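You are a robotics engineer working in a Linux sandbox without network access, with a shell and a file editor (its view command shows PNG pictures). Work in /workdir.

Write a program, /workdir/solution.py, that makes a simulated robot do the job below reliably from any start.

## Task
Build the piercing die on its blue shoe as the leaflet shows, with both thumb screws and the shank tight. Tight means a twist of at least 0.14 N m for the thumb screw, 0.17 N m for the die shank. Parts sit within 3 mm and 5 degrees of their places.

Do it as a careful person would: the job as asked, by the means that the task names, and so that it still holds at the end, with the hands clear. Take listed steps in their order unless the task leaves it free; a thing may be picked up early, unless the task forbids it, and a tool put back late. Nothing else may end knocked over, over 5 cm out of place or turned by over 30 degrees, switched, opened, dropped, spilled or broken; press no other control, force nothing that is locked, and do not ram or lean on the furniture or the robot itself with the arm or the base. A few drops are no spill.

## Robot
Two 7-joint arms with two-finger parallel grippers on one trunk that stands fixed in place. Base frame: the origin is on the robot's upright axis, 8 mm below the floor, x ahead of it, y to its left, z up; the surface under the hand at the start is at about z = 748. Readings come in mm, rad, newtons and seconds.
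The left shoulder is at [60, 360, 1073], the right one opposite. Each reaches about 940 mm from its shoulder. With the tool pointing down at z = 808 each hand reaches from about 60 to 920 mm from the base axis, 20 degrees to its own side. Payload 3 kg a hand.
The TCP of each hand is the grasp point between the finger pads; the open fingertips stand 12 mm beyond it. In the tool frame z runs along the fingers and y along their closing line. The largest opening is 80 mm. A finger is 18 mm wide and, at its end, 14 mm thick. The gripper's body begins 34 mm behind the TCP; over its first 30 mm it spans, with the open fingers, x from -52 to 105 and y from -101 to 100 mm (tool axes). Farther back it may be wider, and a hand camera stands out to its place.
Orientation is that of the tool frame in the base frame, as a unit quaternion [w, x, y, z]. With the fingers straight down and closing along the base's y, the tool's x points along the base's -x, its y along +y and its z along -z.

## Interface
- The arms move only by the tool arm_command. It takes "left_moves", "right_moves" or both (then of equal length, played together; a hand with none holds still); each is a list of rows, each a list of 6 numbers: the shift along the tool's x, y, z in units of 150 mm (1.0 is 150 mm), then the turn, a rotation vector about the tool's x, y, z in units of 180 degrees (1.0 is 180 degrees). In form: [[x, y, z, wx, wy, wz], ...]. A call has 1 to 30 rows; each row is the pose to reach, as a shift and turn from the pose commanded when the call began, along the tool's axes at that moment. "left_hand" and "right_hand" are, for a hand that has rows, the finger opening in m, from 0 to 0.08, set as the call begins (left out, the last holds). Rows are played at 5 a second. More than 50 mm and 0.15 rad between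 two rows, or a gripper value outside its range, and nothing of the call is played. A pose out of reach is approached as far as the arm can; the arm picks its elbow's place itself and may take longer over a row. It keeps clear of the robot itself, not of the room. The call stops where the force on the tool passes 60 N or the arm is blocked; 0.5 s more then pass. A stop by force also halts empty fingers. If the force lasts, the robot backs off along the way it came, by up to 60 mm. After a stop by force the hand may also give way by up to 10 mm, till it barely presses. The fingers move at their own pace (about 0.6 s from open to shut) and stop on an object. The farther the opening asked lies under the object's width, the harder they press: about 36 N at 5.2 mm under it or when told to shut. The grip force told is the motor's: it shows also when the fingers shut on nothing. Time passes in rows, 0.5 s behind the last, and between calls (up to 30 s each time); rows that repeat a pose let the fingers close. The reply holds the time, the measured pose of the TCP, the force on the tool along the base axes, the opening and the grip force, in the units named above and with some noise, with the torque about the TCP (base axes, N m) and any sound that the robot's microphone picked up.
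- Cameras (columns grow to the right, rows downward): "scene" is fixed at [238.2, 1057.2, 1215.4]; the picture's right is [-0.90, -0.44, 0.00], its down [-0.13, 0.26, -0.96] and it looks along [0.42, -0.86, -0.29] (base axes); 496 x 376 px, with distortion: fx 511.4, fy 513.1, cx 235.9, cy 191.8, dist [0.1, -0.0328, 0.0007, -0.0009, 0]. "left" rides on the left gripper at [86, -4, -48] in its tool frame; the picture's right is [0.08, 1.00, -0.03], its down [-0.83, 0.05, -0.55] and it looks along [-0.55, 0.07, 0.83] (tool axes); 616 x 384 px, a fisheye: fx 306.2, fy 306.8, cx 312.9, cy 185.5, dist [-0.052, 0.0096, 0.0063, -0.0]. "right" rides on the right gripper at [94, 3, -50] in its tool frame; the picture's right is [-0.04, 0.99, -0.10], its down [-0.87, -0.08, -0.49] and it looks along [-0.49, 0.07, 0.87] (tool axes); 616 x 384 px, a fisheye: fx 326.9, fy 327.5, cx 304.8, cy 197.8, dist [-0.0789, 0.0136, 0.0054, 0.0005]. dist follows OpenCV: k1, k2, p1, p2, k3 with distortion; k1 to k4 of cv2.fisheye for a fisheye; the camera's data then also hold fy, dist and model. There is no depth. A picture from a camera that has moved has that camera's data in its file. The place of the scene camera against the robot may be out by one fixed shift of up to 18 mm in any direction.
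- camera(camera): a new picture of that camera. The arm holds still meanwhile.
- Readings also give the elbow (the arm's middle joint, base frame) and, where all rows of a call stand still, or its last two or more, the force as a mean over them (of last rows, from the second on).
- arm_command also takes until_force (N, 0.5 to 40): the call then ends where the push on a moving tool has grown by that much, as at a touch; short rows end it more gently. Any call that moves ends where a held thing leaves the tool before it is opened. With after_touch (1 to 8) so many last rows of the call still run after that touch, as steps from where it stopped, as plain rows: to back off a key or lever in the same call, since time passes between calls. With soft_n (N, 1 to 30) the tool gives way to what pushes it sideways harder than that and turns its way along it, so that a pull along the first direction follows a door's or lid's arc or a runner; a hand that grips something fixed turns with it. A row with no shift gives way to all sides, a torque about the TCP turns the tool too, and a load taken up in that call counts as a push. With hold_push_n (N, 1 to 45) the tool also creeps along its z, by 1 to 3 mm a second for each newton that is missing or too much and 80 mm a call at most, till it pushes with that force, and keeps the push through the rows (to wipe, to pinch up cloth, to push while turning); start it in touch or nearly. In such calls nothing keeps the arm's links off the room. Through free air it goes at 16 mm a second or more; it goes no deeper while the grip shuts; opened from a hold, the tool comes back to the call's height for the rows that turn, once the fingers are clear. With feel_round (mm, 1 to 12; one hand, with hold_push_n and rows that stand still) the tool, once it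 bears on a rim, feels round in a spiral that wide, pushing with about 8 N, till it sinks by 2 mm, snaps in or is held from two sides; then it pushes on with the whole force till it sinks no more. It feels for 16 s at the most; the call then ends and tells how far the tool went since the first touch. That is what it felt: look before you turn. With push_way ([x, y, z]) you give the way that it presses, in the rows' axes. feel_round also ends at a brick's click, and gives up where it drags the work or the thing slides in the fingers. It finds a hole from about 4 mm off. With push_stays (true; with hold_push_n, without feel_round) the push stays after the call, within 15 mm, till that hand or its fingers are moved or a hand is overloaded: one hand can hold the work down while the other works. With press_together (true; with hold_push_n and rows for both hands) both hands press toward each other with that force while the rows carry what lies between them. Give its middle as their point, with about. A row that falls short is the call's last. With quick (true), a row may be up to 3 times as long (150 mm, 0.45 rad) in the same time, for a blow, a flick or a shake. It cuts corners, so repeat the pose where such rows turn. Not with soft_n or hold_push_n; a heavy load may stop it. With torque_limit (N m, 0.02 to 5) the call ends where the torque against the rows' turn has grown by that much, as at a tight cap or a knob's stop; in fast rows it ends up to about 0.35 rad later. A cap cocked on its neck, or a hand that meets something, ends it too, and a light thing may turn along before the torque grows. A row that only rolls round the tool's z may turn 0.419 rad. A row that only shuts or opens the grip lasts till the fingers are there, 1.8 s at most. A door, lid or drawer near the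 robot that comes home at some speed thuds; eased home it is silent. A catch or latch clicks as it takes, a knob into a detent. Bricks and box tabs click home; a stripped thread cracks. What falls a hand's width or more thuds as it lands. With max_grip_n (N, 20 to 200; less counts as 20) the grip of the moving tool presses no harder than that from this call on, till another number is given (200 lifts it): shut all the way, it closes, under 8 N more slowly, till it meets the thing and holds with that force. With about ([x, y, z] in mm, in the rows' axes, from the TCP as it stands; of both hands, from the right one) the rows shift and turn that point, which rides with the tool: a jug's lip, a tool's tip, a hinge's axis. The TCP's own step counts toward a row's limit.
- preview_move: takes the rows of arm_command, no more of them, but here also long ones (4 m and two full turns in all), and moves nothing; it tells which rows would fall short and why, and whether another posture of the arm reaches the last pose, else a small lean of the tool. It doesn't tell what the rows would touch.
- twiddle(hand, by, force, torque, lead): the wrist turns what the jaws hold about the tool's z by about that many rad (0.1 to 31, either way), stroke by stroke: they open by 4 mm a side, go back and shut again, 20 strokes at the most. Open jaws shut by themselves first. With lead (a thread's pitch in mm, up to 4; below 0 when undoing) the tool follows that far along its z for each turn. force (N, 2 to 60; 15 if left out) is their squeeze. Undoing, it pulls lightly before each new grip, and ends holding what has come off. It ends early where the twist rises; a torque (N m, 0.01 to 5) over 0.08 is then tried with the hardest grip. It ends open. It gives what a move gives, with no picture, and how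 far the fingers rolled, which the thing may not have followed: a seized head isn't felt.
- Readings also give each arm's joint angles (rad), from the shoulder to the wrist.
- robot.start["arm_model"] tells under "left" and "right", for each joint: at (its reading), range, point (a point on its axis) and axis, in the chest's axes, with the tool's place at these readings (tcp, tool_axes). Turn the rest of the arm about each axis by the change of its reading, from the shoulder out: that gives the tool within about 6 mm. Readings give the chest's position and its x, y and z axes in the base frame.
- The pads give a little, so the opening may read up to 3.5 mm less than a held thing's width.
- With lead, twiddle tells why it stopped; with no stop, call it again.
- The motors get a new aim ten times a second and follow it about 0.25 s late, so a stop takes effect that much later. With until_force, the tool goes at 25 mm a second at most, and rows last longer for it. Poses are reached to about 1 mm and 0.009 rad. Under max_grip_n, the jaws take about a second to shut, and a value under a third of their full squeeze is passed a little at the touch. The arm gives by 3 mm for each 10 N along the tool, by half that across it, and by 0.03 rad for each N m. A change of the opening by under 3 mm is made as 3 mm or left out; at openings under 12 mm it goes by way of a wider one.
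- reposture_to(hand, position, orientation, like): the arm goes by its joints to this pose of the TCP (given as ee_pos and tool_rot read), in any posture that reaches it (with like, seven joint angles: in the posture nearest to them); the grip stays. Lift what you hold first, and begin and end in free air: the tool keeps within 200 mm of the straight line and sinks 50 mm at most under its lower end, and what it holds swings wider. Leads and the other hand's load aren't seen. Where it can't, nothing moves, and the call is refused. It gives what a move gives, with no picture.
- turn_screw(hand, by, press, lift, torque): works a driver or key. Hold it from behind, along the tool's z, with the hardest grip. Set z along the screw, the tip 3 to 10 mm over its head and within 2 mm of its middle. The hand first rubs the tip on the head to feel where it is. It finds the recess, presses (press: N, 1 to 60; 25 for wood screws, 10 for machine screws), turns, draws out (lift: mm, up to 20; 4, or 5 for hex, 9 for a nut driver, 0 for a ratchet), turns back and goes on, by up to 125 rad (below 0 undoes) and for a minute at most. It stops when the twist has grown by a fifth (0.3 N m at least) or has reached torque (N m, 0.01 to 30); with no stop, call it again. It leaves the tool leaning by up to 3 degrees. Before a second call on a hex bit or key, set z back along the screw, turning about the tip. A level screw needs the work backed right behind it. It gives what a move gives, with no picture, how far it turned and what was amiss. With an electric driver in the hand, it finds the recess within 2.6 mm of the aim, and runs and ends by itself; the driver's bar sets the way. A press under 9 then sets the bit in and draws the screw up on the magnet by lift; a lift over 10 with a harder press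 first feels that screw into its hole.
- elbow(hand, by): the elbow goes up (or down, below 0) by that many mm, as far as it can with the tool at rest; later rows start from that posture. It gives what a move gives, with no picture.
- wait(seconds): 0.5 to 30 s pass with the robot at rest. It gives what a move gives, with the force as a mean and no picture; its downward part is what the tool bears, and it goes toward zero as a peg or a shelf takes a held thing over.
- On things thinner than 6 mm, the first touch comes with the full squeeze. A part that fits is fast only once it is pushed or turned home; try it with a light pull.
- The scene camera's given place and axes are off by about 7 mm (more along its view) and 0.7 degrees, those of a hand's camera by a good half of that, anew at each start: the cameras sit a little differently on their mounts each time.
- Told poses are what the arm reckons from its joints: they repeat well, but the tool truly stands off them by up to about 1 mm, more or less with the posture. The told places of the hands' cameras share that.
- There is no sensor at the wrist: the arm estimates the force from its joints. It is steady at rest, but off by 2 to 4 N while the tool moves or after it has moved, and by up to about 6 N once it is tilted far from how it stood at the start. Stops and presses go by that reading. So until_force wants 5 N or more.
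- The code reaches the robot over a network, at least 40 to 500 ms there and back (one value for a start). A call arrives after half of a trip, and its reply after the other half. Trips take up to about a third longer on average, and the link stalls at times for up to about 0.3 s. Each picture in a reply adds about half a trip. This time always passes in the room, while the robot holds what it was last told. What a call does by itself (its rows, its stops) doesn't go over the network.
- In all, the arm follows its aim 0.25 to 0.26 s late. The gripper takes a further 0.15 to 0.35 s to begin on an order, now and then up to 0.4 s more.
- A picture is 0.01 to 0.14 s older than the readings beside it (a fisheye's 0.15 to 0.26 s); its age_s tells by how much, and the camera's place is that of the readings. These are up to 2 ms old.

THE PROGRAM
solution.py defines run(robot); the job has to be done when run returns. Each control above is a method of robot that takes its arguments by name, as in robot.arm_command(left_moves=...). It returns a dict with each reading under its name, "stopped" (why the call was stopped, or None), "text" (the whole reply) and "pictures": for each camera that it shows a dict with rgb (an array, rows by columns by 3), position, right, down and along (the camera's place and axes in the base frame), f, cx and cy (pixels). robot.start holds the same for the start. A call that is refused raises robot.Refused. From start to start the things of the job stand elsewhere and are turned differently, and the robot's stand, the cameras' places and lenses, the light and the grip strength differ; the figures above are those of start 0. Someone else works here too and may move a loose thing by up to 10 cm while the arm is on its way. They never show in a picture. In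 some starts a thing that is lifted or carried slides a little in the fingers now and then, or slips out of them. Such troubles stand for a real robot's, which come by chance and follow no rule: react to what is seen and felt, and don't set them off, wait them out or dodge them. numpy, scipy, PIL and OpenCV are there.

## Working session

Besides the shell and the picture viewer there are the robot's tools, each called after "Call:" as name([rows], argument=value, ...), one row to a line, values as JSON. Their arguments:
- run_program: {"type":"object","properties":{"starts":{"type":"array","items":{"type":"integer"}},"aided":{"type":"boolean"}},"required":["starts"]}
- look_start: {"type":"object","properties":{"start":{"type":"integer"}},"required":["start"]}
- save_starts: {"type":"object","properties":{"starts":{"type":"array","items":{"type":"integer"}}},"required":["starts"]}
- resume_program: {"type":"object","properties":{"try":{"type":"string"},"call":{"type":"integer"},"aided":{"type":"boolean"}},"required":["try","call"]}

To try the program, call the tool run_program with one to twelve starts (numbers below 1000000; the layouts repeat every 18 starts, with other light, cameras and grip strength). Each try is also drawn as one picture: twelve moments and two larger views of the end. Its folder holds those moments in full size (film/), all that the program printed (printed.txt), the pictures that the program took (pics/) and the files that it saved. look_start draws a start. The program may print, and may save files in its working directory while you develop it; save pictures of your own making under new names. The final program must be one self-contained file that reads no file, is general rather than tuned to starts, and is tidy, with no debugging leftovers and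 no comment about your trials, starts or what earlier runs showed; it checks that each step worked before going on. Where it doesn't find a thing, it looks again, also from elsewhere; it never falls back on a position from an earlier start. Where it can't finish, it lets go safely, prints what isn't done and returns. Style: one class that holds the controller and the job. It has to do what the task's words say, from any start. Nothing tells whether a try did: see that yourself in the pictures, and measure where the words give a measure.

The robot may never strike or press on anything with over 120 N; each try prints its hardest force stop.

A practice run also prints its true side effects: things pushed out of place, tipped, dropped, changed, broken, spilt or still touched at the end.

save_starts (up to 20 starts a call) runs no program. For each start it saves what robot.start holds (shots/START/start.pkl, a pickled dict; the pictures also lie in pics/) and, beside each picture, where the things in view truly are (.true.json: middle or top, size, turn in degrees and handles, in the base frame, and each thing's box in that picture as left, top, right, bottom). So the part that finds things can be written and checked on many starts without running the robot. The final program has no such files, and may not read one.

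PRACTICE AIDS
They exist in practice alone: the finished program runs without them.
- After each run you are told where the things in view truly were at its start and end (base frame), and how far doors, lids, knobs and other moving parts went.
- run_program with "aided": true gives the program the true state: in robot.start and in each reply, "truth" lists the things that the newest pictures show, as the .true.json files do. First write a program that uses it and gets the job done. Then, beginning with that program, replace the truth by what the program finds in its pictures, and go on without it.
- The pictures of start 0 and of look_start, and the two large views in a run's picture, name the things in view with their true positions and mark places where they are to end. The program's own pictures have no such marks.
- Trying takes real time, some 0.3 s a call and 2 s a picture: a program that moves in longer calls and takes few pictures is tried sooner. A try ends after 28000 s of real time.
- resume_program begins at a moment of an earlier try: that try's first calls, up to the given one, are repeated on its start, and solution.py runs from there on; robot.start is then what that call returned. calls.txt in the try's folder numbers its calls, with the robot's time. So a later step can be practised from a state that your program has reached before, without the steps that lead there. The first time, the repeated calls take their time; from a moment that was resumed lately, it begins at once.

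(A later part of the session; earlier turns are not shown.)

```bash
cd /workdir && sed -n 1640,2105p solution.py
```

```text
            raise Failure(f'there is no place to put the {part.kind} down')

    def relay(self, part, stopover):
        self.pick(part, stopover.spot, stopover.plan)
        self.set_down(stopover.plan.hand, stopover.spot)

    def locate(self, hand, slab):
        """Finds a slab on the bench anew, near where it was, keeping the hand above all that it carries."""
        top = max(thing.pose[2, 3] for thing in self.joined(slab))
        for heights in ((150, 185, 220, 250), (250, 290)):
            if self.recognise(slab, self.stereo(hand, self.landmarks(slab), heights, above=top + 15)):
                return
        raise Failure(f'the {slab.kind} is not found')

    def recognise(self, slab, views):
        for pose in self.likely_poses(slab, views):
            self.carry_along(slab, pose)
            if self.measure_slab(slab, views, (7, 4, 2, 1, 0.5)):
                return True
        return False

    def joined(self, slab):
        """A slab and all that moves with it."""
        die = [self.shoe, *(seat.part for seat in self.seats if seat.part)]
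        rack = [self.block, *(part for part in self.loose_parts() if part.pose is not None and self.in_rack(part))]
        return next(group for group in (die, rack, [slab]) if any(slab is thing for thing in group))

    def carry_along(self, slab, pose):
        motion = pose @ np.linalg.inv(slab.pose)
        for thing in self.joined(slab):
            thing.pose, thing.missed = motion @ thing.pose, False

    def touch_pose(self, slab, hands=HANDS):
        """The hand, pose and opening with which the fingertips stand just over a slab's top."""
        length, width = SHAPES[slab.kind].size[:2] * self.scale
        gap = max(width - 40, 0)
        options = lattice(np.linspace(-0.5, 0.5, 5) * (length - width), np.radians(np.arange(0, 360, 10)),
                          np.radians(np.arange(-50, 51, 5)))
        rots = np.array([attitude(yaw, lean) for _, yaw, lean in options])
        tips = np.c_[-9 * np.sign(rots[:, 2, 0].round(6)), np.zeros(len(rots)), np.full(len(rots), FINGERTIP)]
        tools = frame(rots, placed(slab.pose, options * (1, 0, 0) + 8 * UP) - np.einsum('nij,nj->ni', rots, tips))
        return *self.choose_pose(hands, tools, gap, np.abs(options) @ (0.012, 0, 1.5)), gap

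    def rub(self, slab, way):
        """Draws a slab along way, in its own axes, with the fingertips pressed on its top."""
        force, stroke = (39, 45) if slab is self.shoe else (16, 90)     # on the heavy shoe they may slip
        step = slab.pose[:3, :3] @ unit(way) * min(norm(way) + 5, stroke)
        hand, tool, gap = self.touch_pose(slab)
        self.reach(hand, shifted(tool, 12 * UP))
        self.set_gap(hand, gap)
        if self.lower(hand, 25):
            self.bear_down(hand, force)
            self.shift(hand, step, step=3)
        self.withdraw(hand)
        self.blend_aim(hand)
        return hand, step

    def outline(self, slab):
        return placed(slab.pose, rim(*SHAPES[slab.kind].size[:2] * self.scale / 2, 15))

    def shove(self, slab, axis, way, turn):
        """Moves a slab about along way, in its own axes, and turns it a little, by pushing one of its sides."""
        half = SHAPES[slab.kind].size[:2] * self.scale / 2
        normal = np.sign(way[axis]) * np.eye(3)[axis]
        askew = np.clip(way * (normal == 0) / abs(way[axis]), -SHOVE_SKEW, SHOVE_SKEW)
        ahead, step = (slab.pose[:3, :3] @ v for v in (normal, min(abs(way[axis]) + 2, 70) * (normal + askew)))
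        fixtures = [row for thing in (self.block, self.leaflet) for row in prisms(thing.kind, thing.pose, self.scale)]
        if plan_distance(self.outline(slab) + step, fixtures).min() < 6:
            raise Failure(f'the way of the {slab.kind} is barred')
        if axis == 1 and abs(way[0]) > 15:      # what a push from the side has left is made up by steering
            turn = np.clip(wrap(heading(way) - heading(normal)), turn - 0.2, turn + 0.2)
        leans = np.radians(np.arange(-55, 46, 2.5))
        edge = placed(slab.pose, -(half[axis] + 2) * normal)
        contacts = edge - 7 * UP + 7 * np.outer(np.tan(np.minimum(leans, 0)), ahead)
        rots = np.array([attitude(heading(ahead), lean) for lean in leans])
        tools = frame(rots, contacts) @ frame(pos=(9, 0, -FINGERTIP))
        tools, gap = np.vstack([tools, tools @ frame(spin(np.pi))]), np.clip(2 * half[1 - axis] - 42, 0, 80)
        given_way = prisms(slab.kind, shifted(slab.pose, 10 * ahead), self.scale)
        hand, tool = self.choose_pose(HANDS, tools, gap, np.tile(np.abs(leans), 2), step, [slab], given_way)
        self.reach(hand, shifted(tool, 35 * UP - 5 * ahead))
        self.set_gap(hand, gap)
        if self.lower(hand, 35):
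            self.unreached[hand].append(tool)
        else:
            end = frame(spin(np.clip(turn, -norm(step) / 400, norm(step) / 400)), edge + step) @ shifted(tool, -edge)
            self.move(hand, shifted(tool, 2 * ahead), shifted(end, 2 * ahead), step=4, until_force=40)
            self.shift(hand, -10 * ahead)
        self.withdraw(hand)
        return hand, step

    def drag(self, slab, target, tolerance, rubbing):
        """Slides a slab to a target pose: by its top while it follows straight, else by pushing its sides."""
        hand, expected = self.nearer_hand(slab.pose[:3, 3]), 0
        for _ in range(18):
            before = slab.pose[:3, 3]
            self.locate(hand, slab)
            left = np.linalg.inv(slab.pose) @ target
            way, turn = left[:3, 3] * (1, 1, 0), heading(left[:3, 0])
            rubbing = rubbing and norm(slab.pose[:3, 3] - before) >= 0.5 * expected and abs(turn) < 0.12
            needed = np.abs(way[:2]) > (8 + 0.1 * abs(way[1]), 8)
            ways = [partial(self.shove, slab, axis, way, turn) for axis in np.flatnonzero(needed)]
            ways.insert(0 if rubbing else len(ways), partial(self.rub, slab, way))
            for push in ways if norm(way) > tolerance else ():
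                with suppress(Failure):
                    hand, step = push()
                    expected = norm(step)
                    break
            else:
                break
        if norm(way) > tolerance + 22:
            raise Failure(f'the {slab.kind} does not slide to its place')

    def remoteness(self, points):
        """For each hand, a cost of working at points; it grows with the lean that they call for."""
        distance = np.array([norm(points[..., :2] - self.shoulder[hand][:2]) for hand in HANDS])
        return (np.maximum(distance - 755, 0) / 35) ** 2

    def slide(self, slab, shifts, costs, surcharge=lambda i: 0):
        """Slides a slab by the best one of some shifts, after clearing its way of loose parts."""
        outline = self.outline(slab)
        swept = [outline + share * shifts[:, None] for share in np.linspace(0.1, 1, 10)]

        def comes_near(thing, margin):
            rows = prisms(thing.kind, thing.pose, self.scale)[:4]
            nearest = np.min([plan_distance(stage, rows).min((1, 2)) for stage in swept], 0)
            return nearest < min(margin, plan_distance(outline, rows).min() - 3)

        costs = costs + norm(shifts) / 40 + 100 * (self.inland(swept[-1]).min(1) < min(30, self.inland(outline).min()))
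        fixtures = [thing for thing in (self.shoe, self.block, self.leaflet) if thing is not slab]
        costs += 100 * sum(comes_near(thing, 35) for thing in fixtures)
        crossed = [(part, comes_near(part, 18)) for part in self.loose_parts() if part is not slab]
        best, _ = self.cheapest(costs + 2.5 * sum(near for _, near in crossed), surcharge)
        if best is None:
            raise Failure(f'there is no way to slide the {slab.kind}')
        lane = [row[:5] + (20, row[6]) for share in np.linspace(0, 1, 6)
                for row in prisms(slab.kind, shifted(slab.pose, share * shifts[best]), self.scale)]
        self.clear_away([part for part, near in crossed if near[best]], lane)
        if norm(shifts[best]) > 12:
            self.drag(slab, shifted(slab.pose, shifts[best]), 12, True)

    def clear_away(self, parts, area):
        for part in sorted(parts, key=lambda part: -part.pose[2, 3]):
            stopover = self.stopover(part, None, area)
            if stopover is None:
                self.free_up(part)
                raise Failure(f'the {part.kind} is still in the way')
            self.relay(part, stopover)

    def free_up(self, part):
        """Makes room for gripping a part: a slab is slid, and the neighbours of a round part are put aside."""
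        if not SHAPES[part.kind].round:
            shifts = lattice(np.arange(-260, 61, 20), np.arange(-200, 201, 20))

            def grip_cost(i):
                spot = Record(pose=shifted(part.pose, shifts[i]), floor=self.level)
                plan = self.plan(part, spot, spot)
                return plan.cost - 1 if plan else np.inf

            remote = self.remoteness(part.pose[:3, 3] + shifts).min(0)
            return self.slide(part, shifts, np.where(norm(shifts) > 25, remote, np.inf), grip_cost)
        others = [other for other in self.loose_parts() if other is not part]
        plan = self.plan(part, part, part, without=others)
        if plan is None:
            raise Failure(f'no hand gets at the {part.kind}')
        body = hand_points(plan.opening)
        self.clear_away([other for other in others if other.pose[2, 3] > part.pose[2, 3] and self.clearance(
            plan.hand, plan.pick, body, np.array(prisms(other.kind, other.pose, self.scale))) < 8],
                        [(*part.pose[:2, 3], 0, 0, 0, 170, self.level)])

    def bring_shoe_near(self):
        """Slides the shoe to where the hands get each part to its seat with the least ado."""
        shifts = lattice(np.arange(-240, 41, 10), np.arange(-200, 201, 10))
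        sideways, forward, _ = np.abs(shifts @ self.shoe.pose[:3, :3]).T
        costs = 4 * ramp(sideways - SHOVE_SKEW * forward, 15, 45)
        for part in self.loose_parts():
            places = [(*seat.place, 0) for seat in self.seats if seat.kind == part.kind]
            seats = placed(self.shoe.pose, np.array(places) * self.scale) + shifts[:, None]
            at_seats, at_part = self.remoteness(seats), self.remoteness(part.pose[:3, 3])
            at_part = np.where(at_part > 7, 100, at_part)[:, None] * (at_part > at_part.min())[:, None]
            direct = (at_seats.max(2) * (1 if SHAPES[part.kind].round else 3) + at_part).min(0)
            costs += np.minimum(direct, 15 if self.in_rack(part) else 4)
            costs += 100 * (at_seats.min(0).max(1) > 0.6) * (part.kind not in ('post', 'spring'))
            if part.kind == 'screw':
                for post in self.loose_parts('post'):
                    costs += 10 * (1 - ramp(norm((seats - post.pose[:3, 3])[..., :2]).min(1), 120, 140))
        self.slide(self.shoe, shifts, costs)

    def fetch_from_behind(self):
        """Brings forward the parts that the arms would hardly get at once the die has grown."""
        def hampered(part):
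            now, later = (self.plan(part, part, part, without=posts, also=rows) for rows in ((), die))
            return later is None or later.cost > max(now.cost + 0.1, 3.5)

        die, posts = prisms('top plate', shifted(self.shoe.pose, 115 * UP), self.scale), self.loose_parts('post')
        self.clear_away([part for part in self.loose_parts() if not self.in_rack(part) and hampered(part)], die)

    # ------------------------------------------------------------------------ fitting parts

    def base_of(self, seat):
        return next(thing for thing in self.things if thing.kind == seat.base)

    def seat_pose(self, seat, above=0.):
        return self.base_of(seat).pose @ frame(pos=np.r_[seat.place, seat.top + above] * self.scale)

    def goal_of(self, seat):
        return Record(pose=self.seat_pose(seat, seat.short), floor=self.base_of(seat).pose[2, 3])

    def open_seats(self):
        """The empty seats of the leaflet's present step."""
        empty = [seat for seat in self.seats if seat.part is None]
        return [seat for seat in empty if seat.kind == empty[0].kind]

    def occupy(self, seat, part):
        part.seat, seat.part, part.pose = seat, part, self.seat_pose(seat)

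    def vacate(self, seat, pose):
        """Counts a seat's part as loose again, at a pose or else as lost."""
        part, base = seat.part, self.base_of(seat)
        part.last, part.pose, part.seat, seat.part = part.pose[:3, 3], pose, None, None
        part.floor, part.ground = base.pose[2, 3], ['blue', SHAPES[base.kind].colour]

    def view_slab(self, hand, slab, like):
        """Looks at a slab of the die, if need be from other sides, and measures it; gives the pictures."""
        views = []
        for _ in range(2):
            holes = placed(slab.pose, SHAPES[slab.kind].holes * (1.1, 1.1, 0))
            views = self.stereo(hand, holes, (110, 140, 175, 210, 250), like=like, unlike=views)
            if self.measure_slab(slab, views):
                return views
            self.locate(hand, self.shoe)
        raise Failure(f'the {slab.kind} is not seen in its place')

    def measure_slab(self, slab, views, windows=(4, 2, 1, 0.5)):
        """Measures a slab that is about where it is thought to be; False where it is not seen."""
        views = [Record(**{**vars(view), 'free': self.free_part(view, slab.pose[2, 3])}) for view in views]
        sag = self.level + SHAPES['shoe'].length * self.scale - self.shoe.pose[2, 3]
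        result = self.fit_resting(views, slab.kind, shifted(slab.pose, sag * UP), 0, windows)
        if result.support > 0.62:
            self.carry_along(slab, result.pose)
        return result.support > 0.62

    def work_in(self, hand, seat, views):
        """Works the held part into or over its seat; False where it does not enter."""
        part, base = self.held[hand], self.base_of(seat)
        length = SHAPES[part.kind].length * self.scale
        entry = (seat.meet - seat.top) * self.scale + length
        self.carry_over(hand, self.goal_of(seat), entry + 20 - seat.short)
        view, grip = self.picture(hand), part.grip
        self.measure_slab(base, views + [view], (2, 1, 0.5))
        self.measure_grip(hand, view)
        if part.grip is not grip:
            self.carry_over(hand, self.goal_of(seat), entry + 20 - seat.short)
        foot, home = placed(part.grip, -length * UP), self.seat_pose(seat)[:3, 3] - length * UP

        def left_over():
            return placed(self.tool(hand), foot)[2] - home[2]

        self.settle(hand, foot, home + (entry + 3) * UP)
        self.lower(hand, left_over() + 4)
        for force in (12, 20, 30):
            if left_over() > seat.short + force / 10:
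                self.wring(hand, force, foot, (0.26, 0.16, 0.06) if SHAPES[part.kind].round else (0.015,))
            if left_over() > entry - 3 and force < 30:
                self.press(hand, force, feel_round=force / 6)
            if entry - 3 > left_over() > seat.short + 12:
                self.lower(hand, left_over())
        if left_over() < min(entry - 4, seat.short + 8):
            self.carry_along(base, shifted(base.pose, (placed(self.tool(hand), foot) - home) * (1, 1, 0)))
            seat.proud = left_over()
            return True
        self.withdraw(hand)
        return False

    def insert(self, hand, seat, views):
        part = self.held[hand]
        if not self.work_in(hand, seat, views):
            views = self.view_slab(hand, self.base_of(seat), self.aim[hand])
            if not self.work_in(hand, seat, views):
                raise Failure(f'the {part.kind} does not find its seat')
        self.occupy(seat, part)
        self.release(hand)
        self.check_seat(hand, seat)

    def upright_pose(self, point, gap):
        tools = frame(np.array([attitude(yaw) for yaw in np.radians(np.arange(0, 360, 10))]), point)
        return self.choose_pose(HANDS, tools, gap)

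    def press_home(self, seat):
        """Presses a part down with the closed fingertips and feels that it sits at its height."""
        tip, top = FINGERTIP * UP, self.seat_pose(seat)[:3, 3]
        hand, tool = self.upright_pose(top + (FINGERTIP + 3) * UP, 0)
        self.reach(hand, shifted(tool, 25 * UP))
        self.set_gap(hand, 0)
        self.lower(hand, 30)
        for force in (15, 30, 44, 45, 45, 51, 52):
            (self.press if force <= 45 else self.bear_down)(hand, force)
            proud = placed(self.tool(hand), tip)[2] - top[2]
            if proud < (1.5 if force < 45 else 2.2):
                break
        self.withdraw(hand)
        if proud < -4:
            self.vacate(seat, None)
            raise Failure(f'the {seat.kind} is not felt in its seat')
        if proud > max(6, seat.proud - 1):      # it is jammed, and is best taken out and set in anew
            self.vacate(seat, shifted(seat.part.pose, proud * UP))
        seat.proud = proud
        if proud > 2.5:
            raise Failure(f'the {seat.kind} stands {proud:.0f} mm proud')

    def turn_head(self, hand, seat, **options):
        """Turns a screw's head between the fingers; True where the twist rose."""
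        height = seat.part.pose[2, 3] + 5 - self.tool(hand)[2, 3]
        self.shift(hand, height * UP, until_force=10)
        self.reading = self.robot.twiddle(hand=hand, lead=THREAD_PITCH * self.scale, **options)
        self.aim[hand] = self.tool(hand)
        return any(words in (self.reading['stopped'] or '') for words in ('twist', 'too hard'))

    def tighten(self, seat):
        """Runs a screw down lightly, then tightens it by a short turn, which cannot swing the shoe round."""
        part, gap = seat.part, grip_width(seat.kind, self.scale) + PICK_OPENING
        hand, tool = self.upright_pose(part.pose[:3, 3] + 5 * UP, gap)
        self.view_slab(hand, self.base_of(seat), tool)
        self.reach(hand, frame(tool[:3, :3], part.pose[:3, 3] + 35 * UP))
        self.set_gap(hand, gap)
        self.settle(hand, np.zeros(3), part.pose[:3, 3] + 5 * UP)
        torques = iter(TIGHT[seat.kind] * (1.05 + 0.6 ** np.arange(1, 11)))     # weak fingers slip at the higher ones
        tight = any(self.turn_head(hand, seat, by=31, force=20, torque=0.1)
                    and self.turn_head(hand, seat, by=0.5, force=60, torque=next(torques)) for _ in range(10))
        self.withdraw(hand)
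        if not tight:
            raise Failure(f'the {seat.kind} does not get tight')
        seat.proud = 0
        self.view_slab(hand, self.base_of(seat), tool)
        self.check_seat(hand, seat)
        if seat.proud > 2.5:
            raise Failure(f'the {seat.kind} is tight but stands {seat.proud:.0f} mm proud')

    def seen_proud(self, seat, views):
        """How high pictures show a part over its seat, and how well they show it there."""
        part, floor = seat.part, self.base_of(seat).pose[2, 3]
        views = self.bare(views, part.pose[2, 3], [], [part])
        result = self.fit_upright(views, part.kind, part.pose, floor, seat.short + 10)
        return result.pose[2, 3] - part.pose[2, 3], result.support

    def check_seat(self, hand, seat):
        """Looks whether a part stands in its seat, and how high; it is taken for lost where it does not."""
        part = seat.part
        proud, support = self.seen_proud(seat, [self.picture(hand)])
        if support < 0.65 or proud > max(seat.proud, 0) + 2.5:
            proud, support = self.seen_proud(seat, self.stereo(hand, self.landmarks(part)))
        if support < 0.45:
            self.vacate(seat, None)
            raise Failure(f'the {part.kind} is not in its seat')
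        seat.proud = max(seat.proud, proud)

    # ------------------------------------------------------------------------ the job

    def choose_part(self, seat):
        """The handiest part for a seat, and its plan; one that has fallen goes first."""
        def cost(plan):
            return plan.cost if plan else np.inf

        def ease(pose):
            lying = Record(pose=pose, floor=part.floor)
            return cost(self.plan(part, lying, self.goal_of(seat))), cost(self.plan(part, lying, lying))

        parts = self.loose_parts(seat.kind)
        parts = [part for part in parts if part.last is not None and part.floor > self.level + 2] or parts
        for part in parts:
            if SHAPES[part.kind].plain and abs(part.pose[2, 2]) < 0.5:      # either end may be its top
                part.pose = min((part.pose, tilted(part.kind, part.pose, self.scale, (np.pi, 0, 0))), key=ease)
        options = [(part, self.plan(part, part, self.goal_of(seat))) for part in parts]
        return min(options, key=lambda option: cost(option[1]))

    def fill(self, seat):
        """Brings the handiest part of the right kind to a seat, by way of the bench if need be."""
        goal = self.goal_of(seat)
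        for relays in range(4):
            part, plan = self.choose_part(seat)
            stopover = None
            if plan is None or (plan.cost > 3.5 and not relays and not self.in_rack(part)):
                stopover = self.stopover(part, goal)
            if stopover and (plan is None or stopover.onward < plan.cost - 1):
                self.relay(part, stopover)
            elif plan:
                views = self.view_slab(plan.hand, self.base_of(seat), plan.place)
                self.pick(part, goal, plan)
                return self.insert(plan.hand, seat, views)
            else:
                self.free_up(part)
        raise Failure(f'no grip brings the {seat.kind} to its seat')

    def complete(self, seat):
        if seat.part is None:
            self.fill(seat)
        if seat.kind in TIGHT:
            self.tighten(seat)
        elif seat.proud > 1.2 and seat.kind != 'spring':
            self.press_home(seat)

    def find_lost(self):
        """Searches for the parts whose place is not known: where they were last, then everywhere."""
        def search(points, **wishes):
            for point in points:
                if self.lost_parts():
                    self.search_at(point, **wishes)

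        for part in self.loose_parts():
            if part.missed and part.pose is not None:
                part.last, part.pose = part.pose[:3, 3], None
        search([part.last for part in self.lost_parts() if part.last is not None], heights=(170, 200, 240, 280))
        for aside in (70, -70, 0):
            if self.lost_parts():
                self.search_bench(self.overview(aside), 0.6)
            search(self.hiding_places() if aside > 0 else ())
        if self.lost_parts():
            raise Failure(f'the {self.lost_parts()[0].kind} is not found')

    def let_go(self):
        """Gets the hands clear of the work and empty."""
        for hand in HANDS:
            if hand not in self.parked:
                self.withdraw(hand)
            if self.held[hand] is not None:
                self.put_aside(hand)

    def attempt(self, step, *arguments, tries=8):
        """Does a step; after a failure it clears the hands, finds what got lost and starts over."""
        for tried in range(tries):
            try:
                if tried or any(self.held.values()):
                    self.let_go()
                if step != self.survey:
                    self.find_lost()
                return step(*arguments)
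            except Exception as failure:
                if tried == tries - 1:
                    raise
                print(f'At {self.reading["time"]:.0f} s: {failure}; trying again.')

    def run(self):
        done = 0
        try:
            self.attempt(self.survey, tries=3)
            home = self.shoe.pose
            self.attempt(self.bring_shoe_near)
            for seat in self.seats:
                if seat.kind == 'post':
                    with suppress(Failure):
                        self.attempt(self.fetch_from_behind, tries=4)
                self.attempt(self.complete, seat)
                done += 1
            self.attempt(self.drag, self.shoe, home, 22, False, tries=2)
            print('The die is built, with both thumb screws and the shank tight.')
        except Exception as failure:
            left = ', '.join(seat.kind for seat in self.seats[done:]) or 'putting the die back'
            print(f'Stopped: {failure}. Not done: {left}.')
            with suppress(Failure, self.robot.Refused):
                self.let_go()
        for hand in HANDS:
            with suppress(Failure, self.robot.Refused):
                self.park(hand)


def run(robot):
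    DieBuilder(robot).run()
```

```bash
cd /workdir/runs/027_start1011 && ls pics | wc -l && ls pics | tail -130 | head -60 | tr '\n' ' '; grep -n "camera" calls.txt | awk 'NR>60 && NR<110' | cut -c1-120
```

```text
276
408_left.json 408_left.png 412_left.json 412_left.png 415_left.json 415_left.png 418_left.json 418_left.png 421_left.json 421_left.png 428_left.json 428_left.png 431_left.json 431_left.png 434_left.json 434_left.png 437_left.json 437_left.png 440_left.json 440_left.png 443_left.json 443_left.png 447_left.json 447_left.png 450_left.json 450_left.png 454_left.json 454_left.png 457_left.json 457_left.png 463_left.json 463_left.png 466_left.json 466_left.png 469_left.json 469_left.png 472_left.json 472_left.png 476_left.json 476_left.png 479_left.json 479_left.png 483_left.json 483_left.png 486_left.json 486_left.png 489_left.json 489_left.png 492_left.json 492_left.png 499_left.json 499_left.png 502_left.json 502_left.png 505_left.json 505_left.png 508_left.json 508_left.png 511_left.json 511_left.png 326:326 601.9 s camera
330:330 612.1 s camera
333:333 615.8 s camera
336:336 620.4 s camera
339:339 624.8 s camera
345:345 639.0 s camera
348:348 643.9 s camera
351:351 648.3 s camera
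354:354 653.7 s camera
357:357 658.2 s camera
360:360 662.0 s camera
364:364 671.9 s camera
367:367 676.3 s camera
370:370 680.9 s camera
373:373 685.3 s camera
379:379 699.6 s camera
382:382 704.6 s camera
385:385 708.6 s camera
388:388 713.0 s camera
391:391 716.8 s camera
394:394 720.5 s camera
398:398 730.5 s camera
401:401 734.8 s camera
404:404 739.4 s camera
407:407 743.8 s camera
413:413 758.0 s camera
416:416 763.0 s camera
419:419 767.0 s camera
422:422 771.5 s camera
425:425 775.4 s camera
428:428 779.3 s camera
432:432 789.2 s camera
435:435 793.5 s camera
438:438 798.1 s camera
441:441 802.4 s camera
447:447 817.0 s camera
450:450 821.9 s camera
453:453 826.0 s camera
456:456 830.4 s camera
459:459 834.3 s camera
462:462 838.0 s camera
466:466 847.9 s camera
469:469 852.4 s camera
472:472 857.0 s camera
475:475 861.2 s camera
481:481 875.9 s camera
484:484 880.9 s camera
487:487 884.9 s camera
490:490 889.4 s camera
```

```bash
cd /workdir && sed -n 330,705p solution.py
```

```text
                            bounds=[(None, None)] + [(-0.7, 0.7)] * len(ways)).x
    return frame(rotation(np.cross(slopes @ ways, UP)), middle + lift * UP) @ shifted(pose, -middle)


def tilted(kind, pose, scale, turn):
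    """A pose turned about the thing's middle, by a rotation vector in its own axes."""
    middle = -SHAPES[kind].length * scale / 2 * UP
    return pose @ frame(rotation(turn), middle) @ frame(pos=-middle)


def stencil(kind, tilt, scale):
    """A thing seen from above: groups of (material, heights, points about its middle)."""
    if kind == 'leaflet':
        xs = np.linspace(-1, 1, 24) * (LEAFLET_HALF_WIDTH - 10)
        ends = np.array([-1, 1]) * (LEAFLET_HALF_WIDTH + 20)
        return [('paper', (6,), lattice(xs, [6 * LEAFLET_SLOPE])),
                ('paper', (70,), lattice(xs, [70 * LEAFLET_SLOPE])),
                ('around ground', (0,), np.vstack([lattice(xs, [-6]), lattice(ends, [0, 3, 6])]))]
    shape = SHAPES[kind]
    top = shape.length * scale
    if not shape.round:
        x, y = shape.size[:2] * scale / 2
        return [(shape.colour, (top,), rim(x - 4, y - 4, x / 6)),
                ('around ground', (0, top), rim(x + 5, y + 5, x / 6)),
                ('hole', (top,), np.vstack([circle(max(r - 3.5, 0), 4) + (u, v, 0)
                                            for u, v, r in shape.holes * scale]))]
    radius = shape.radius * scale
    steps = [(a * scale, b * scale, r * scale, colour) for a, b, r, colour in shape.steps]
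    if tilt != np.pi / 2:
        _, end, r, colour = steps[0]
        heights = (2, -end - 2) if tilt else (top + end + 2, top - 2)
        mirrors = colour == 'steel' and not tilt        # upright steel shows the ground in its flank
        return [(colour, heights[mirrors:], circle(0.7 * r, 12)), ('around ground', (0, top), circle(radius + 4, 16))]
    groups = [(colour, (radius,), lattice(top / 2 + span(a - 2, b + 2, 4), np.array([-1, 0, 1]) * max(r - 4, 0) * 0.7))
              for a, b, r, colour in steps if a - b > 7]
    around = [lattice(top / 2 + span(a - 3, b + 3, 5), (-r - 5, r + 5)) for a, b, r, _ in steps]
    around.append(lattice((-top / 2 - 6, top / 2 + 6), (-3, 0, 3)))
    return groups + [('around ground', (radius,), np.vstack(around))]


def plan_view(views, low, high, level, cell=2.):
    """The pictures merged into maps of a level patch; layer() gives the map of one material."""
    grid = np.stack(np.meshgrid(np.arange(low[0], high[0], cell), np.arange(low[1], high[1], cell),
                                [level], indexing='ij'), -1)[:, :, 0]
    coarse = cv2.resize(grid, (grid.shape[1] // 3, grid.shape[0] // 3))
    layers = {}

    def one_view(view, material, height):
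        points = coarse + UP * height
        ray = view.camera[:3, 3] - points
        pixels, weight = (cv2.resize(values.astype(np.float32), grid.shape[1::-1]) for values in
                          (project(view, points), unit(ray)[..., 2] ** 3 * 300 / norm(ray)))
        weight = weight * sample(view.free, pixels)
        if material != 'hole':
            return sample(view.colours[material], pixels), weight
        brush = np.ones((int(20 / cell) | 1,) * 2)
        dip = cv2.morphologyEx(sample(view.colours['light'], pixels), cv2.MORPH_BLACKHAT, brush)
        return ramp(dip, 0.08, 0.35), weight

    def layer(material, heights):
        """A thing's own material shows at all of its heights, that around it at one at least."""
        key = material, tuple(np.round(heights))
        if key not in layers:
            merge, unseen = (np.max, 0.6) if material.startswith('around') else (np.min, 0.2)
            total, weights = 0.01 * unseen, 0.01
            for view in views:
                values, weight = zip(*(one_view(view, material.split()[-1], h) for h in heights))
                total, weights = total + np.min(weight, 0) * merge(values, 0), weights + np.min(weight, 0)
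            layers[key] = total / weights
        return layers[key]

    return Record(layer=layer, grid=grid, cell=cell)


def matches(plan, groups, yaws, count, allowed=True):
    """The best places (score, x, y, yaw) for a stencil among the allowed cells of a plan."""
    maps = [plan.layer(material, heights) for material, heights, _ in groups]
    extent = max(norm(points).max() for _, _, points in groups)
    stride = 2 if extent > 150 else 1
    near = int(norm(groups[0][2]).min() / plan.cell) + 2
    likely = (cv2.dilate(maps[0], np.ones((2 * near + 1,) * 2)) > 0.35) & allowed
    cells = np.argwhere(likely[::stride, ::stride]) * stride
    pad = int(extent / plan.cell) + 2
    steps = (maps[0].shape[1] + 2 * pad, 1)
    maps = [np.pad(values, pad, constant_values=0.2).ravel() for values in maps]
    index = (cells + pad) @ steps
    best, best_yaw = np.zeros(len(cells)), np.zeros(len(cells))
    for yaw in yaws:
        alive, score = np.arange(len(cells)), np.ones(len(cells))
        for i, (values, (material, _, points)) in enumerate(zip(maps, groups)):
            offsets = np.round((points @ spin(yaw).T)[:, :2] / plan.cell).astype(int) @ steps
            share = sum(values[index[alive] + offset] for offset in offsets) / len(offsets)
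            score = score * share ** (2 if material.startswith('around') else 0.6 if i else 1)
            alive, score = alive[score > 0.06], score[score > 0.06]
        better = score > best[alive]
        best[alive[better]], best_yaw[alive[better]] = score[better], yaw
    found = []
    while len(found) < count and best.max(initial=0) > 0:
        i = best.argmax()
        found.append((best[i], *plan.grid[tuple(cells[i])][:2], best_yaw[i]))
        best[norm(cells - cells[i]) * plan.cell < max(12, extent / 2)] = 0
    return found

# ---------------------------------------------------------------------------- measuring things

def solids(kind, scale):
    """Corner points of each convex piece of a thing, in its own frame."""
    shape = SHAPES[kind]
    if not shape.round:
        x, y = shape.size[:2] / 2
        return [np.vstack([rim(x, y, 12), rim(x, y, 12, -shape.length)]) * scale]
    return [np.vstack([circle(r, 16, a), circle(r, 16, b)]) * scale for a, b, r, _ in shape.steps]


def slab_outline(shape):
    """Points on a slab's holes and upper edges, their outward directions and their group."""
    points, outward = [], []
    for x, y, r in shape.holes:
        ring = circle(1, int(14 + 2 * r))
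        points.append(ring * r + (x, y, 0))
        outward.append(-ring)
    on_holes = sum(map(len, points))
    x, y = shape.size[:2] / 2
    for s in (-1, 1):
        for edge, way in ((lattice(span(4 - x, x - 4, 5), [s * y]), (0, s, 0)),
                          (lattice([s * x], span(4 - y, y - 4, 4)), (s, 0, 0))):
            points.append(edge)
            outward.append(np.tile(way, (len(edge), 1)))
    points, outward = np.vstack(points), np.vstack(outward)
    return points, np.cross(UP, outward), outward, (np.arange(len(points)) >= on_holes).astype(int)


def turned_outline(shape, eye):
    """The same for a round part, seen from eye in its own frame."""
    pieces = []
    toward = unit(eye * (1, 1, 0))

    def ring(radius, z, side=None):
        ways = circle(1, int(20 + 2 * radius))
        pieces.extend((way * radius + UP * z, np.cross(UP, way), way) for way in ways
                      if side is None or side * (way @ toward - radius / (norm(eye[:2]) + 1e-6)) > 0)

    for i, (a, b, r, _) in enumerate(shape.steps):
        grazing = r / (norm(eye[:2]) + 1e-6)
        for s in (-1, 1) if grazing < 0.5 else ():
            way = toward * grazing + s * np.cross(UP, toward) * np.sqrt(1 - grazing ** 2)
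            pieces += [(way * r + UP * z, UP, way) for z in span(a - 1, b + 1, 2)]
        for z, sign, j in ((a, 1, i - 1), (b, -1, i + 1)):
            beyond = shape.steps[j][2] if 0 <= j < len(shape.steps) else 0
            faces_eye, chamfer = sign * (eye[2] - z) > 0, min(shape.chamfer, r / 5)
            if faces_eye and not beyond:
                ring(r - chamfer, z, 1)
                ring(r - 0.1 * chamfer, z - 0.7 * sign * chamfer, -1)
                if shape.bore:
                    ring(shape.bore, z)
            elif beyond < r:
                ring(r - 0.4 * chamfer, z - 0.4 * sign * chamfer, -1 if faces_eye else 1)
            elif beyond == r and sign > 0:
                ring(r, z, 1)
    points, tangent, outward = map(np.array, zip(*pieces))
    rays = points[:, None] + unit(eye - points)[:, None] * np.arange(2, 45.)[:, None]
    covered = np.zeros(len(points), bool)
    for a, b, r, _ in shape.steps:
        covered |= ((rays[..., 2] < a - 0.7) & (rays[..., 2] > b + 0.7) & (norm(rays[..., :2]) < r - 0.7)).any(1)
    return points[~covered], tangent[~covered], outward[~covered], np.ones((~covered).sum(), int)


def find_edges(view, kind, pose, scale, window, floor):
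    """Looks across a thing's expected outline, within window mm, for its edges in the picture."""
    shape = SHAPES[kind]
    eye = placed(np.linalg.inv(pose), view.camera[:3, 3]) / scale
    points, tangent, outward, group = turned_outline(shape, eye) if shape.round else slab_outline(shape)
    pixels, ahead, beside = (project(view, placed(pose, p * scale))
                             for p in (points, points + 0.1 * tangent, points + 0.1 * outward))
    along = unit(ahead - pixels)
    across = along[:, ::-1] * (1, -1)
    across *= np.sign(np.sum(across * (beside - pixels), 1))[:, None]
    width = max(2., window * view.focal[0] / (norm(eye) * scale))
    steps = np.arange(-np.ceil(width) - 4, np.ceil(width) + 4.1, 0.5)
    line = pixels[:, None] + across[:, None] * steps[:, None]
    slope = np.gradient(np.mean([sample(view.shades, line + t * along[:, None]) for t in (-1, 0, 1)], 0), 0.5, axis=1)
    strength = norm(slope) / view.grain
    strength[group == 0] *= np.where(slope[group == 0, :, 0] < 0, 1, 0.3)
    peaks = (strength >= np.roll(strength, 1, 1)) & (strength >= np.roll(strength, -1, 1))
    merit = strength * peaks * np.exp(-(steps / width) ** 2) * (np.abs(steps) <= width + 1)
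    best, rows = np.clip(merit.argmax(1), 2, len(steps) - 3), np.arange(len(points))
    low, top, high = (strength[rows, best + i] for i in (-2, 0, 2))
    offset = steps[best] + np.clip(0.5 * (high - low) / np.maximum(2 * top - low - high, 1e-6), -0.5, 0.5)
    seen = sample(view.free, line[:, np.abs(steps) <= 3]).min(1) > 0.99
    seen &= placed(pose, points * scale)[:, 2] > floor
    weight = ramp(top * (merit.max(1) > 0), 1, 5)
    return Record(view=view, points=points[seen], across=across[seen], group=group[seen],
                  pixels=(pixels + across * offset[:, None])[seen], weight=weight[seen],
                  share=seen.mean())


def edge_errors(edges, pose, scale, bloom, camera=None):
    """How far each edge lies off the outline, in pixels; blur widens each group by its bloom."""
    expected = project(edges.view, placed(pose, edges.points * scale), camera)
    return np.sum((edges.pixels - expected) * edges.across, 1) - bloom[edges.group]


def fit(views, kind, pose, scale, axes, spread, windows=(4, 2, 1, 0.5), floor=0.):
    """Fits a thing's outline, as far as it lies above floor, to pictures.

    spread says how far it may move along and turn about the three axes of the pose axes, and
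    how far its scale may change. The result's support is the share of the outline that was found.
    """
    spread = np.r_[spread, 0.4, 0.4]
    loose = spread > 0

    def unpack(x):
        values = np.zeros(9)
        values[loose] = x * spread[loose]
        motion = axes @ frame(rotation(values[3:6]), values[:3]) @ np.linalg.inv(axes)
        return motion @ pose, scale + values[6], values[7:]

    def errors(x):
        return np.concatenate([edge_errors(edges, *unpack(x)) for edges in found])

    def misfit(x, softness):
        """Stray edges count for little, and all those of one picture for no more than 16."""
        error = errors(x) * weight / softness
        trust = softness * np.sqrt(16 * len(views) / max(len(error), 20))
        return np.r_[trust * np.sign(error) * np.sqrt(np.log1p(error ** 2)), x]

    x = np.zeros(loose.sum())
    for window in windows:
        found = [find_edges(view, kind, *unpack(x)[:2], window, floor) for view in views]
        weight = np.concatenate([edges.weight for edges in found])
        x = least_squares(misfit, x, args=[max(window, 0.6)], ftol=1e-4).x
    hits = (np.abs(errors(x)) < 1.2) & (weight > 0.4)
    by_view = np.split(hits, np.cumsum([len(edges.weight) for edges in found])[:-1])
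    return Record(pose=unpack(x)[0], scale=unpack(x)[1], edges=found, support=hits.sum() / max(len(hits), 20),
                  supports=[(some.sum() + 3) / (len(some) + 6) for some in by_view])


def coverage(view, kind, pose, scale, floor=0.):
    """In a picture, the share of a thing's own colour within its outline, and that of ground round it."""
    def share(region, material):
        return ((region * view.free * view.colours[material]).sum() + 5) / ((region * view.free).sum() + 10)

    masks = np.ones((3, *view.free.shape), np.float32)
    for solid, (mask, margin) in product(solids(kind, scale), zip(masks, (0, 3, 6))):
        blank_out(mask, project(view, np.maximum(placed(pose, solid), (-np.inf, -np.inf, floor))), margin)
    return share(1 - masks[0], SHAPES[kind].colour), share(masks[1] - masks[2], 'ground')


def calibrated(view, correction):
    return view.told @ frame(rotation(correction[3:6]), correction[:3])


def adjust_camera(sightings, pose, scale, rise=15.):
    """The error of a camera's mount that best explains the shoe's edges in several pictures."""
    spread = np.array([4, 4, 6, 0.007, 0.007, 0.007, 15, 15, rise, 0.1, 0.05, 0.4, 0.4])

    def unpack(x):
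        v = x * spread
        return v[:6], frame(spin(v[9]) @ pose[:3, :3], pose[:3, 3] + v[6:9]), scale + v[10], v[11:]

    def errors(x):
        correction, *shoe = unpack(x)
        error = np.concatenate([edge_errors(edges, *shoe, calibrated(edges.view, correction)) * edges.weight
                                for edges in sightings])
        return np.r_[error / np.sqrt(0.5 + np.hypot(0.5, error / 1.2)), 0.5 * x]

    return unpack(least_squares(errors, np.zeros(len(spread))).x)[:3]


# ---------------------------------------------------------------------------- reach and room

UPPER_ARM, FOREARM = 327., 393.
FOREARM_BALLS = np.array([(0, 0, 68), (60, 0, 62), (120, 0, 62), (180, 0, 62),     # along, inward, radius
                          (0, 88, 52), (70, 85, 48), (140, 60, 48)])
FULL_STRETCH = 714.             # the farthest that a wrist is sent from its shoulder
ARM_GIVE = 0.33                 # mm for each newton along the tool
PICK_OPENING = 10.              # how much wider than a part the fingers come down on it
RELEASE_OPENING = 8.
GRIPS_PER_SLANT = 8
SHOVE_SKEW = 0.25               # how far askew a slab follows a push on its side


def prisms(kind, pose, scale):
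    """A thing as upright prisms: rows of x, y, yaw, half length, half width, rounding and top."""
    if kind == 'leaflet':
        return [(*placed(pose, (0, LEAFLET_SLOPE * (z - 20) + 60, 0))[:2], heading(pose[:3, 0]),
                 LEAFLET_HALF_WIDTH + 15, 60, 0, pose[2, 3] + z) for z in range(20, 320, 30)]
    shape = SHAPES[kind]
    if not shape.round:
        top = placed(pose, solids(kind, scale)[0])[:, 2].max()
        return [(*pose[:2, 3], heading(pose[:3, 0]), *shape.size[:2] * scale / 2, 0, top)]
    rows, tilt = [], norm(pose[:2, 2])
    for a, b, r, _ in shape.steps:
        ends, r = placed(pose, np.outer((a, b), UP) * scale), r * scale
        half = norm(ends[0, :2] - ends[1, :2]) / 2
        body = (half, r, 0) if tilt > 0.7 else (half, 0, r)
        rows.append((*ends.mean(0)[:2], heading(pose[:3, 2]), *body, ends[:, 2].max() + r * tilt))
    return rows


def plan_distance(points, obstacles):
    """Distance, seen from above, of each point from each prism; below zero inside it."""
    x, y, yaw, half_x, half_y, rounding, _ = np.asarray(obstacles).T
    dx, dy = points[..., 0, None] - x, points[..., 1, None] - y
    u = np.abs(dx * np.cos(yaw) + dy * np.sin(yaw)) - half_x
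    v = np.abs(dy * np.cos(yaw) - dx * np.sin(yaw)) - half_y
    return np.hypot(np.maximum(u, 0), np.maximum(v, 0)) + np.minimum(np.maximum(u, v), 0) - rounding


@cache
def hand_points(gap):
    """Points on the underside of the hand, in the tool frame."""
    points = []
    for i, (x, y, z) in enumerate(hand_boxes(gap)):
        step = 5 if i < 6 else 11
        points.append(lattice(span(*x, step), span(*y, step), z[1:]))
        points.append(lattice(x, span(*y, 2 * step), span(*z, 2 * step)[:-1]))
    return np.vstack(points)


def grip_width(kind, scale):
    shape = SHAPES[kind]
    return scale * (2 * shape.radius if shape.round else shape.size[1])


def side_grips(kind, scale, slant):
    """Ways to hold a part by its sides at a slant: poses of the tool in its frame and how poor each is."""
    shape = SHAPES[kind]
    if shape.round:
        asides, depths = np.arange(-12, 13, 1.5), np.r_[np.arange(-9, 12, 1.5), np.arange(12, shape.length / 2, 8)]
        thick = min(b for _, b, r, _ in shape.steps if r == shape.radius)
        flank = lattice([0], [0], np.arange(thick + 0.25, 0, 0.5)) * scale
    else:
        asides, depths = np.array([-40, -20, 0, 20, 40]), np.arange(-9, shape.length - 10, 0.5)
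        flank = lattice(np.arange(0.5, shape.size[0]) - shape.size[0] / 2, [0], -np.arange(0.5, shape.length)) * scale
    rot, places = rotation([0, -slant, 0]) @ DOWN, lattice(asides, [0], -depths)
    x, _, z = np.moveaxis((flank - places[:, None]) @ rot, 2, 0)
    edge = np.minimum(9 - np.abs(x), np.minimum(FINGERTIP - z, z + 7))
    contact = ramp(edge, -0.5, 1.5).sum(1) * (0.5 if shape.round else 0.07) + 1e-6
    costs = 8 / contact + 0.7 * np.sqrt(abs(slant)) + slant ** 2 + np.abs(places) @ (0.03, 0, 0.005)
    off_palm = (np.vstack(solids(kind, scale)) @ rot[:, 2]).min() - places @ rot[:, 2] > -30
    best = [i for i in np.argsort(costs) if contact[i] > 3 and off_palm[i]]
    return frame(rot, places[best]), costs[best]


def end_grips(length):
    """The same for holding a lying round part by its two ends."""
    axis = np.array([(0, 0, 3), (0, 0, 6), (0, 0, 9.5), (3, 0, 6), (-3, 0, 6), (5, 0, 8), (-5, 0, 8),
                     (7.5, 0, 9.5), (-7.5, 0, 9.5)])
    return frame(rotation([np.pi / 2, 0, 0]), -length / 2 * UP) @ frame(pos=-axis), 1.3 + 0.05 * norm(axis)


@cache
def square_grips(kind, scale):
    """A part's grips: for each width that it can be held by, the opening and groups of like grips."""
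    shape = SHAPES[kind]
    slants = np.radians(np.arange(-150, 151, 7.5) if shape.round else np.arange(-45, 46, 7.5))
    families = [(grip_width(kind, scale), [side_grips(kind, scale, slant) for slant in slants])]
    if shape.round and shape.length < 66:
        families.append((shape.length * scale, [end_grips(shape.length * scale)]))
    return [Record(width=width, opening=width + PICK_OPENING, groups=groups) for width, groups in families]


@cache
def skew_grips(kind, scale):
    """The same with the fingers askew to a lying part, which they turn as they close."""
    def family(skew):
        groups = [(frame(rotation([skew, 0, 0]) @ tools[:, :3, :3], tools[:, :3, 3]), costs + 2 + 4 * abs(skew))
                  for tools, costs in square]
        return Record(width=width, opening=width / np.cos(skew) + 30 * abs(np.tan(skew)) + PICK_OPENING, groups=groups)

    width, slants = grip_width(kind, scale), np.radians(np.outer((-1, 1), np.arange(45, 136, 15))).ravel()
    square = [side_grips(kind, scale, slant) for slant in slants]
    return [family(skew) for skew in np.radians([-44, -22, 22, 44])]
```

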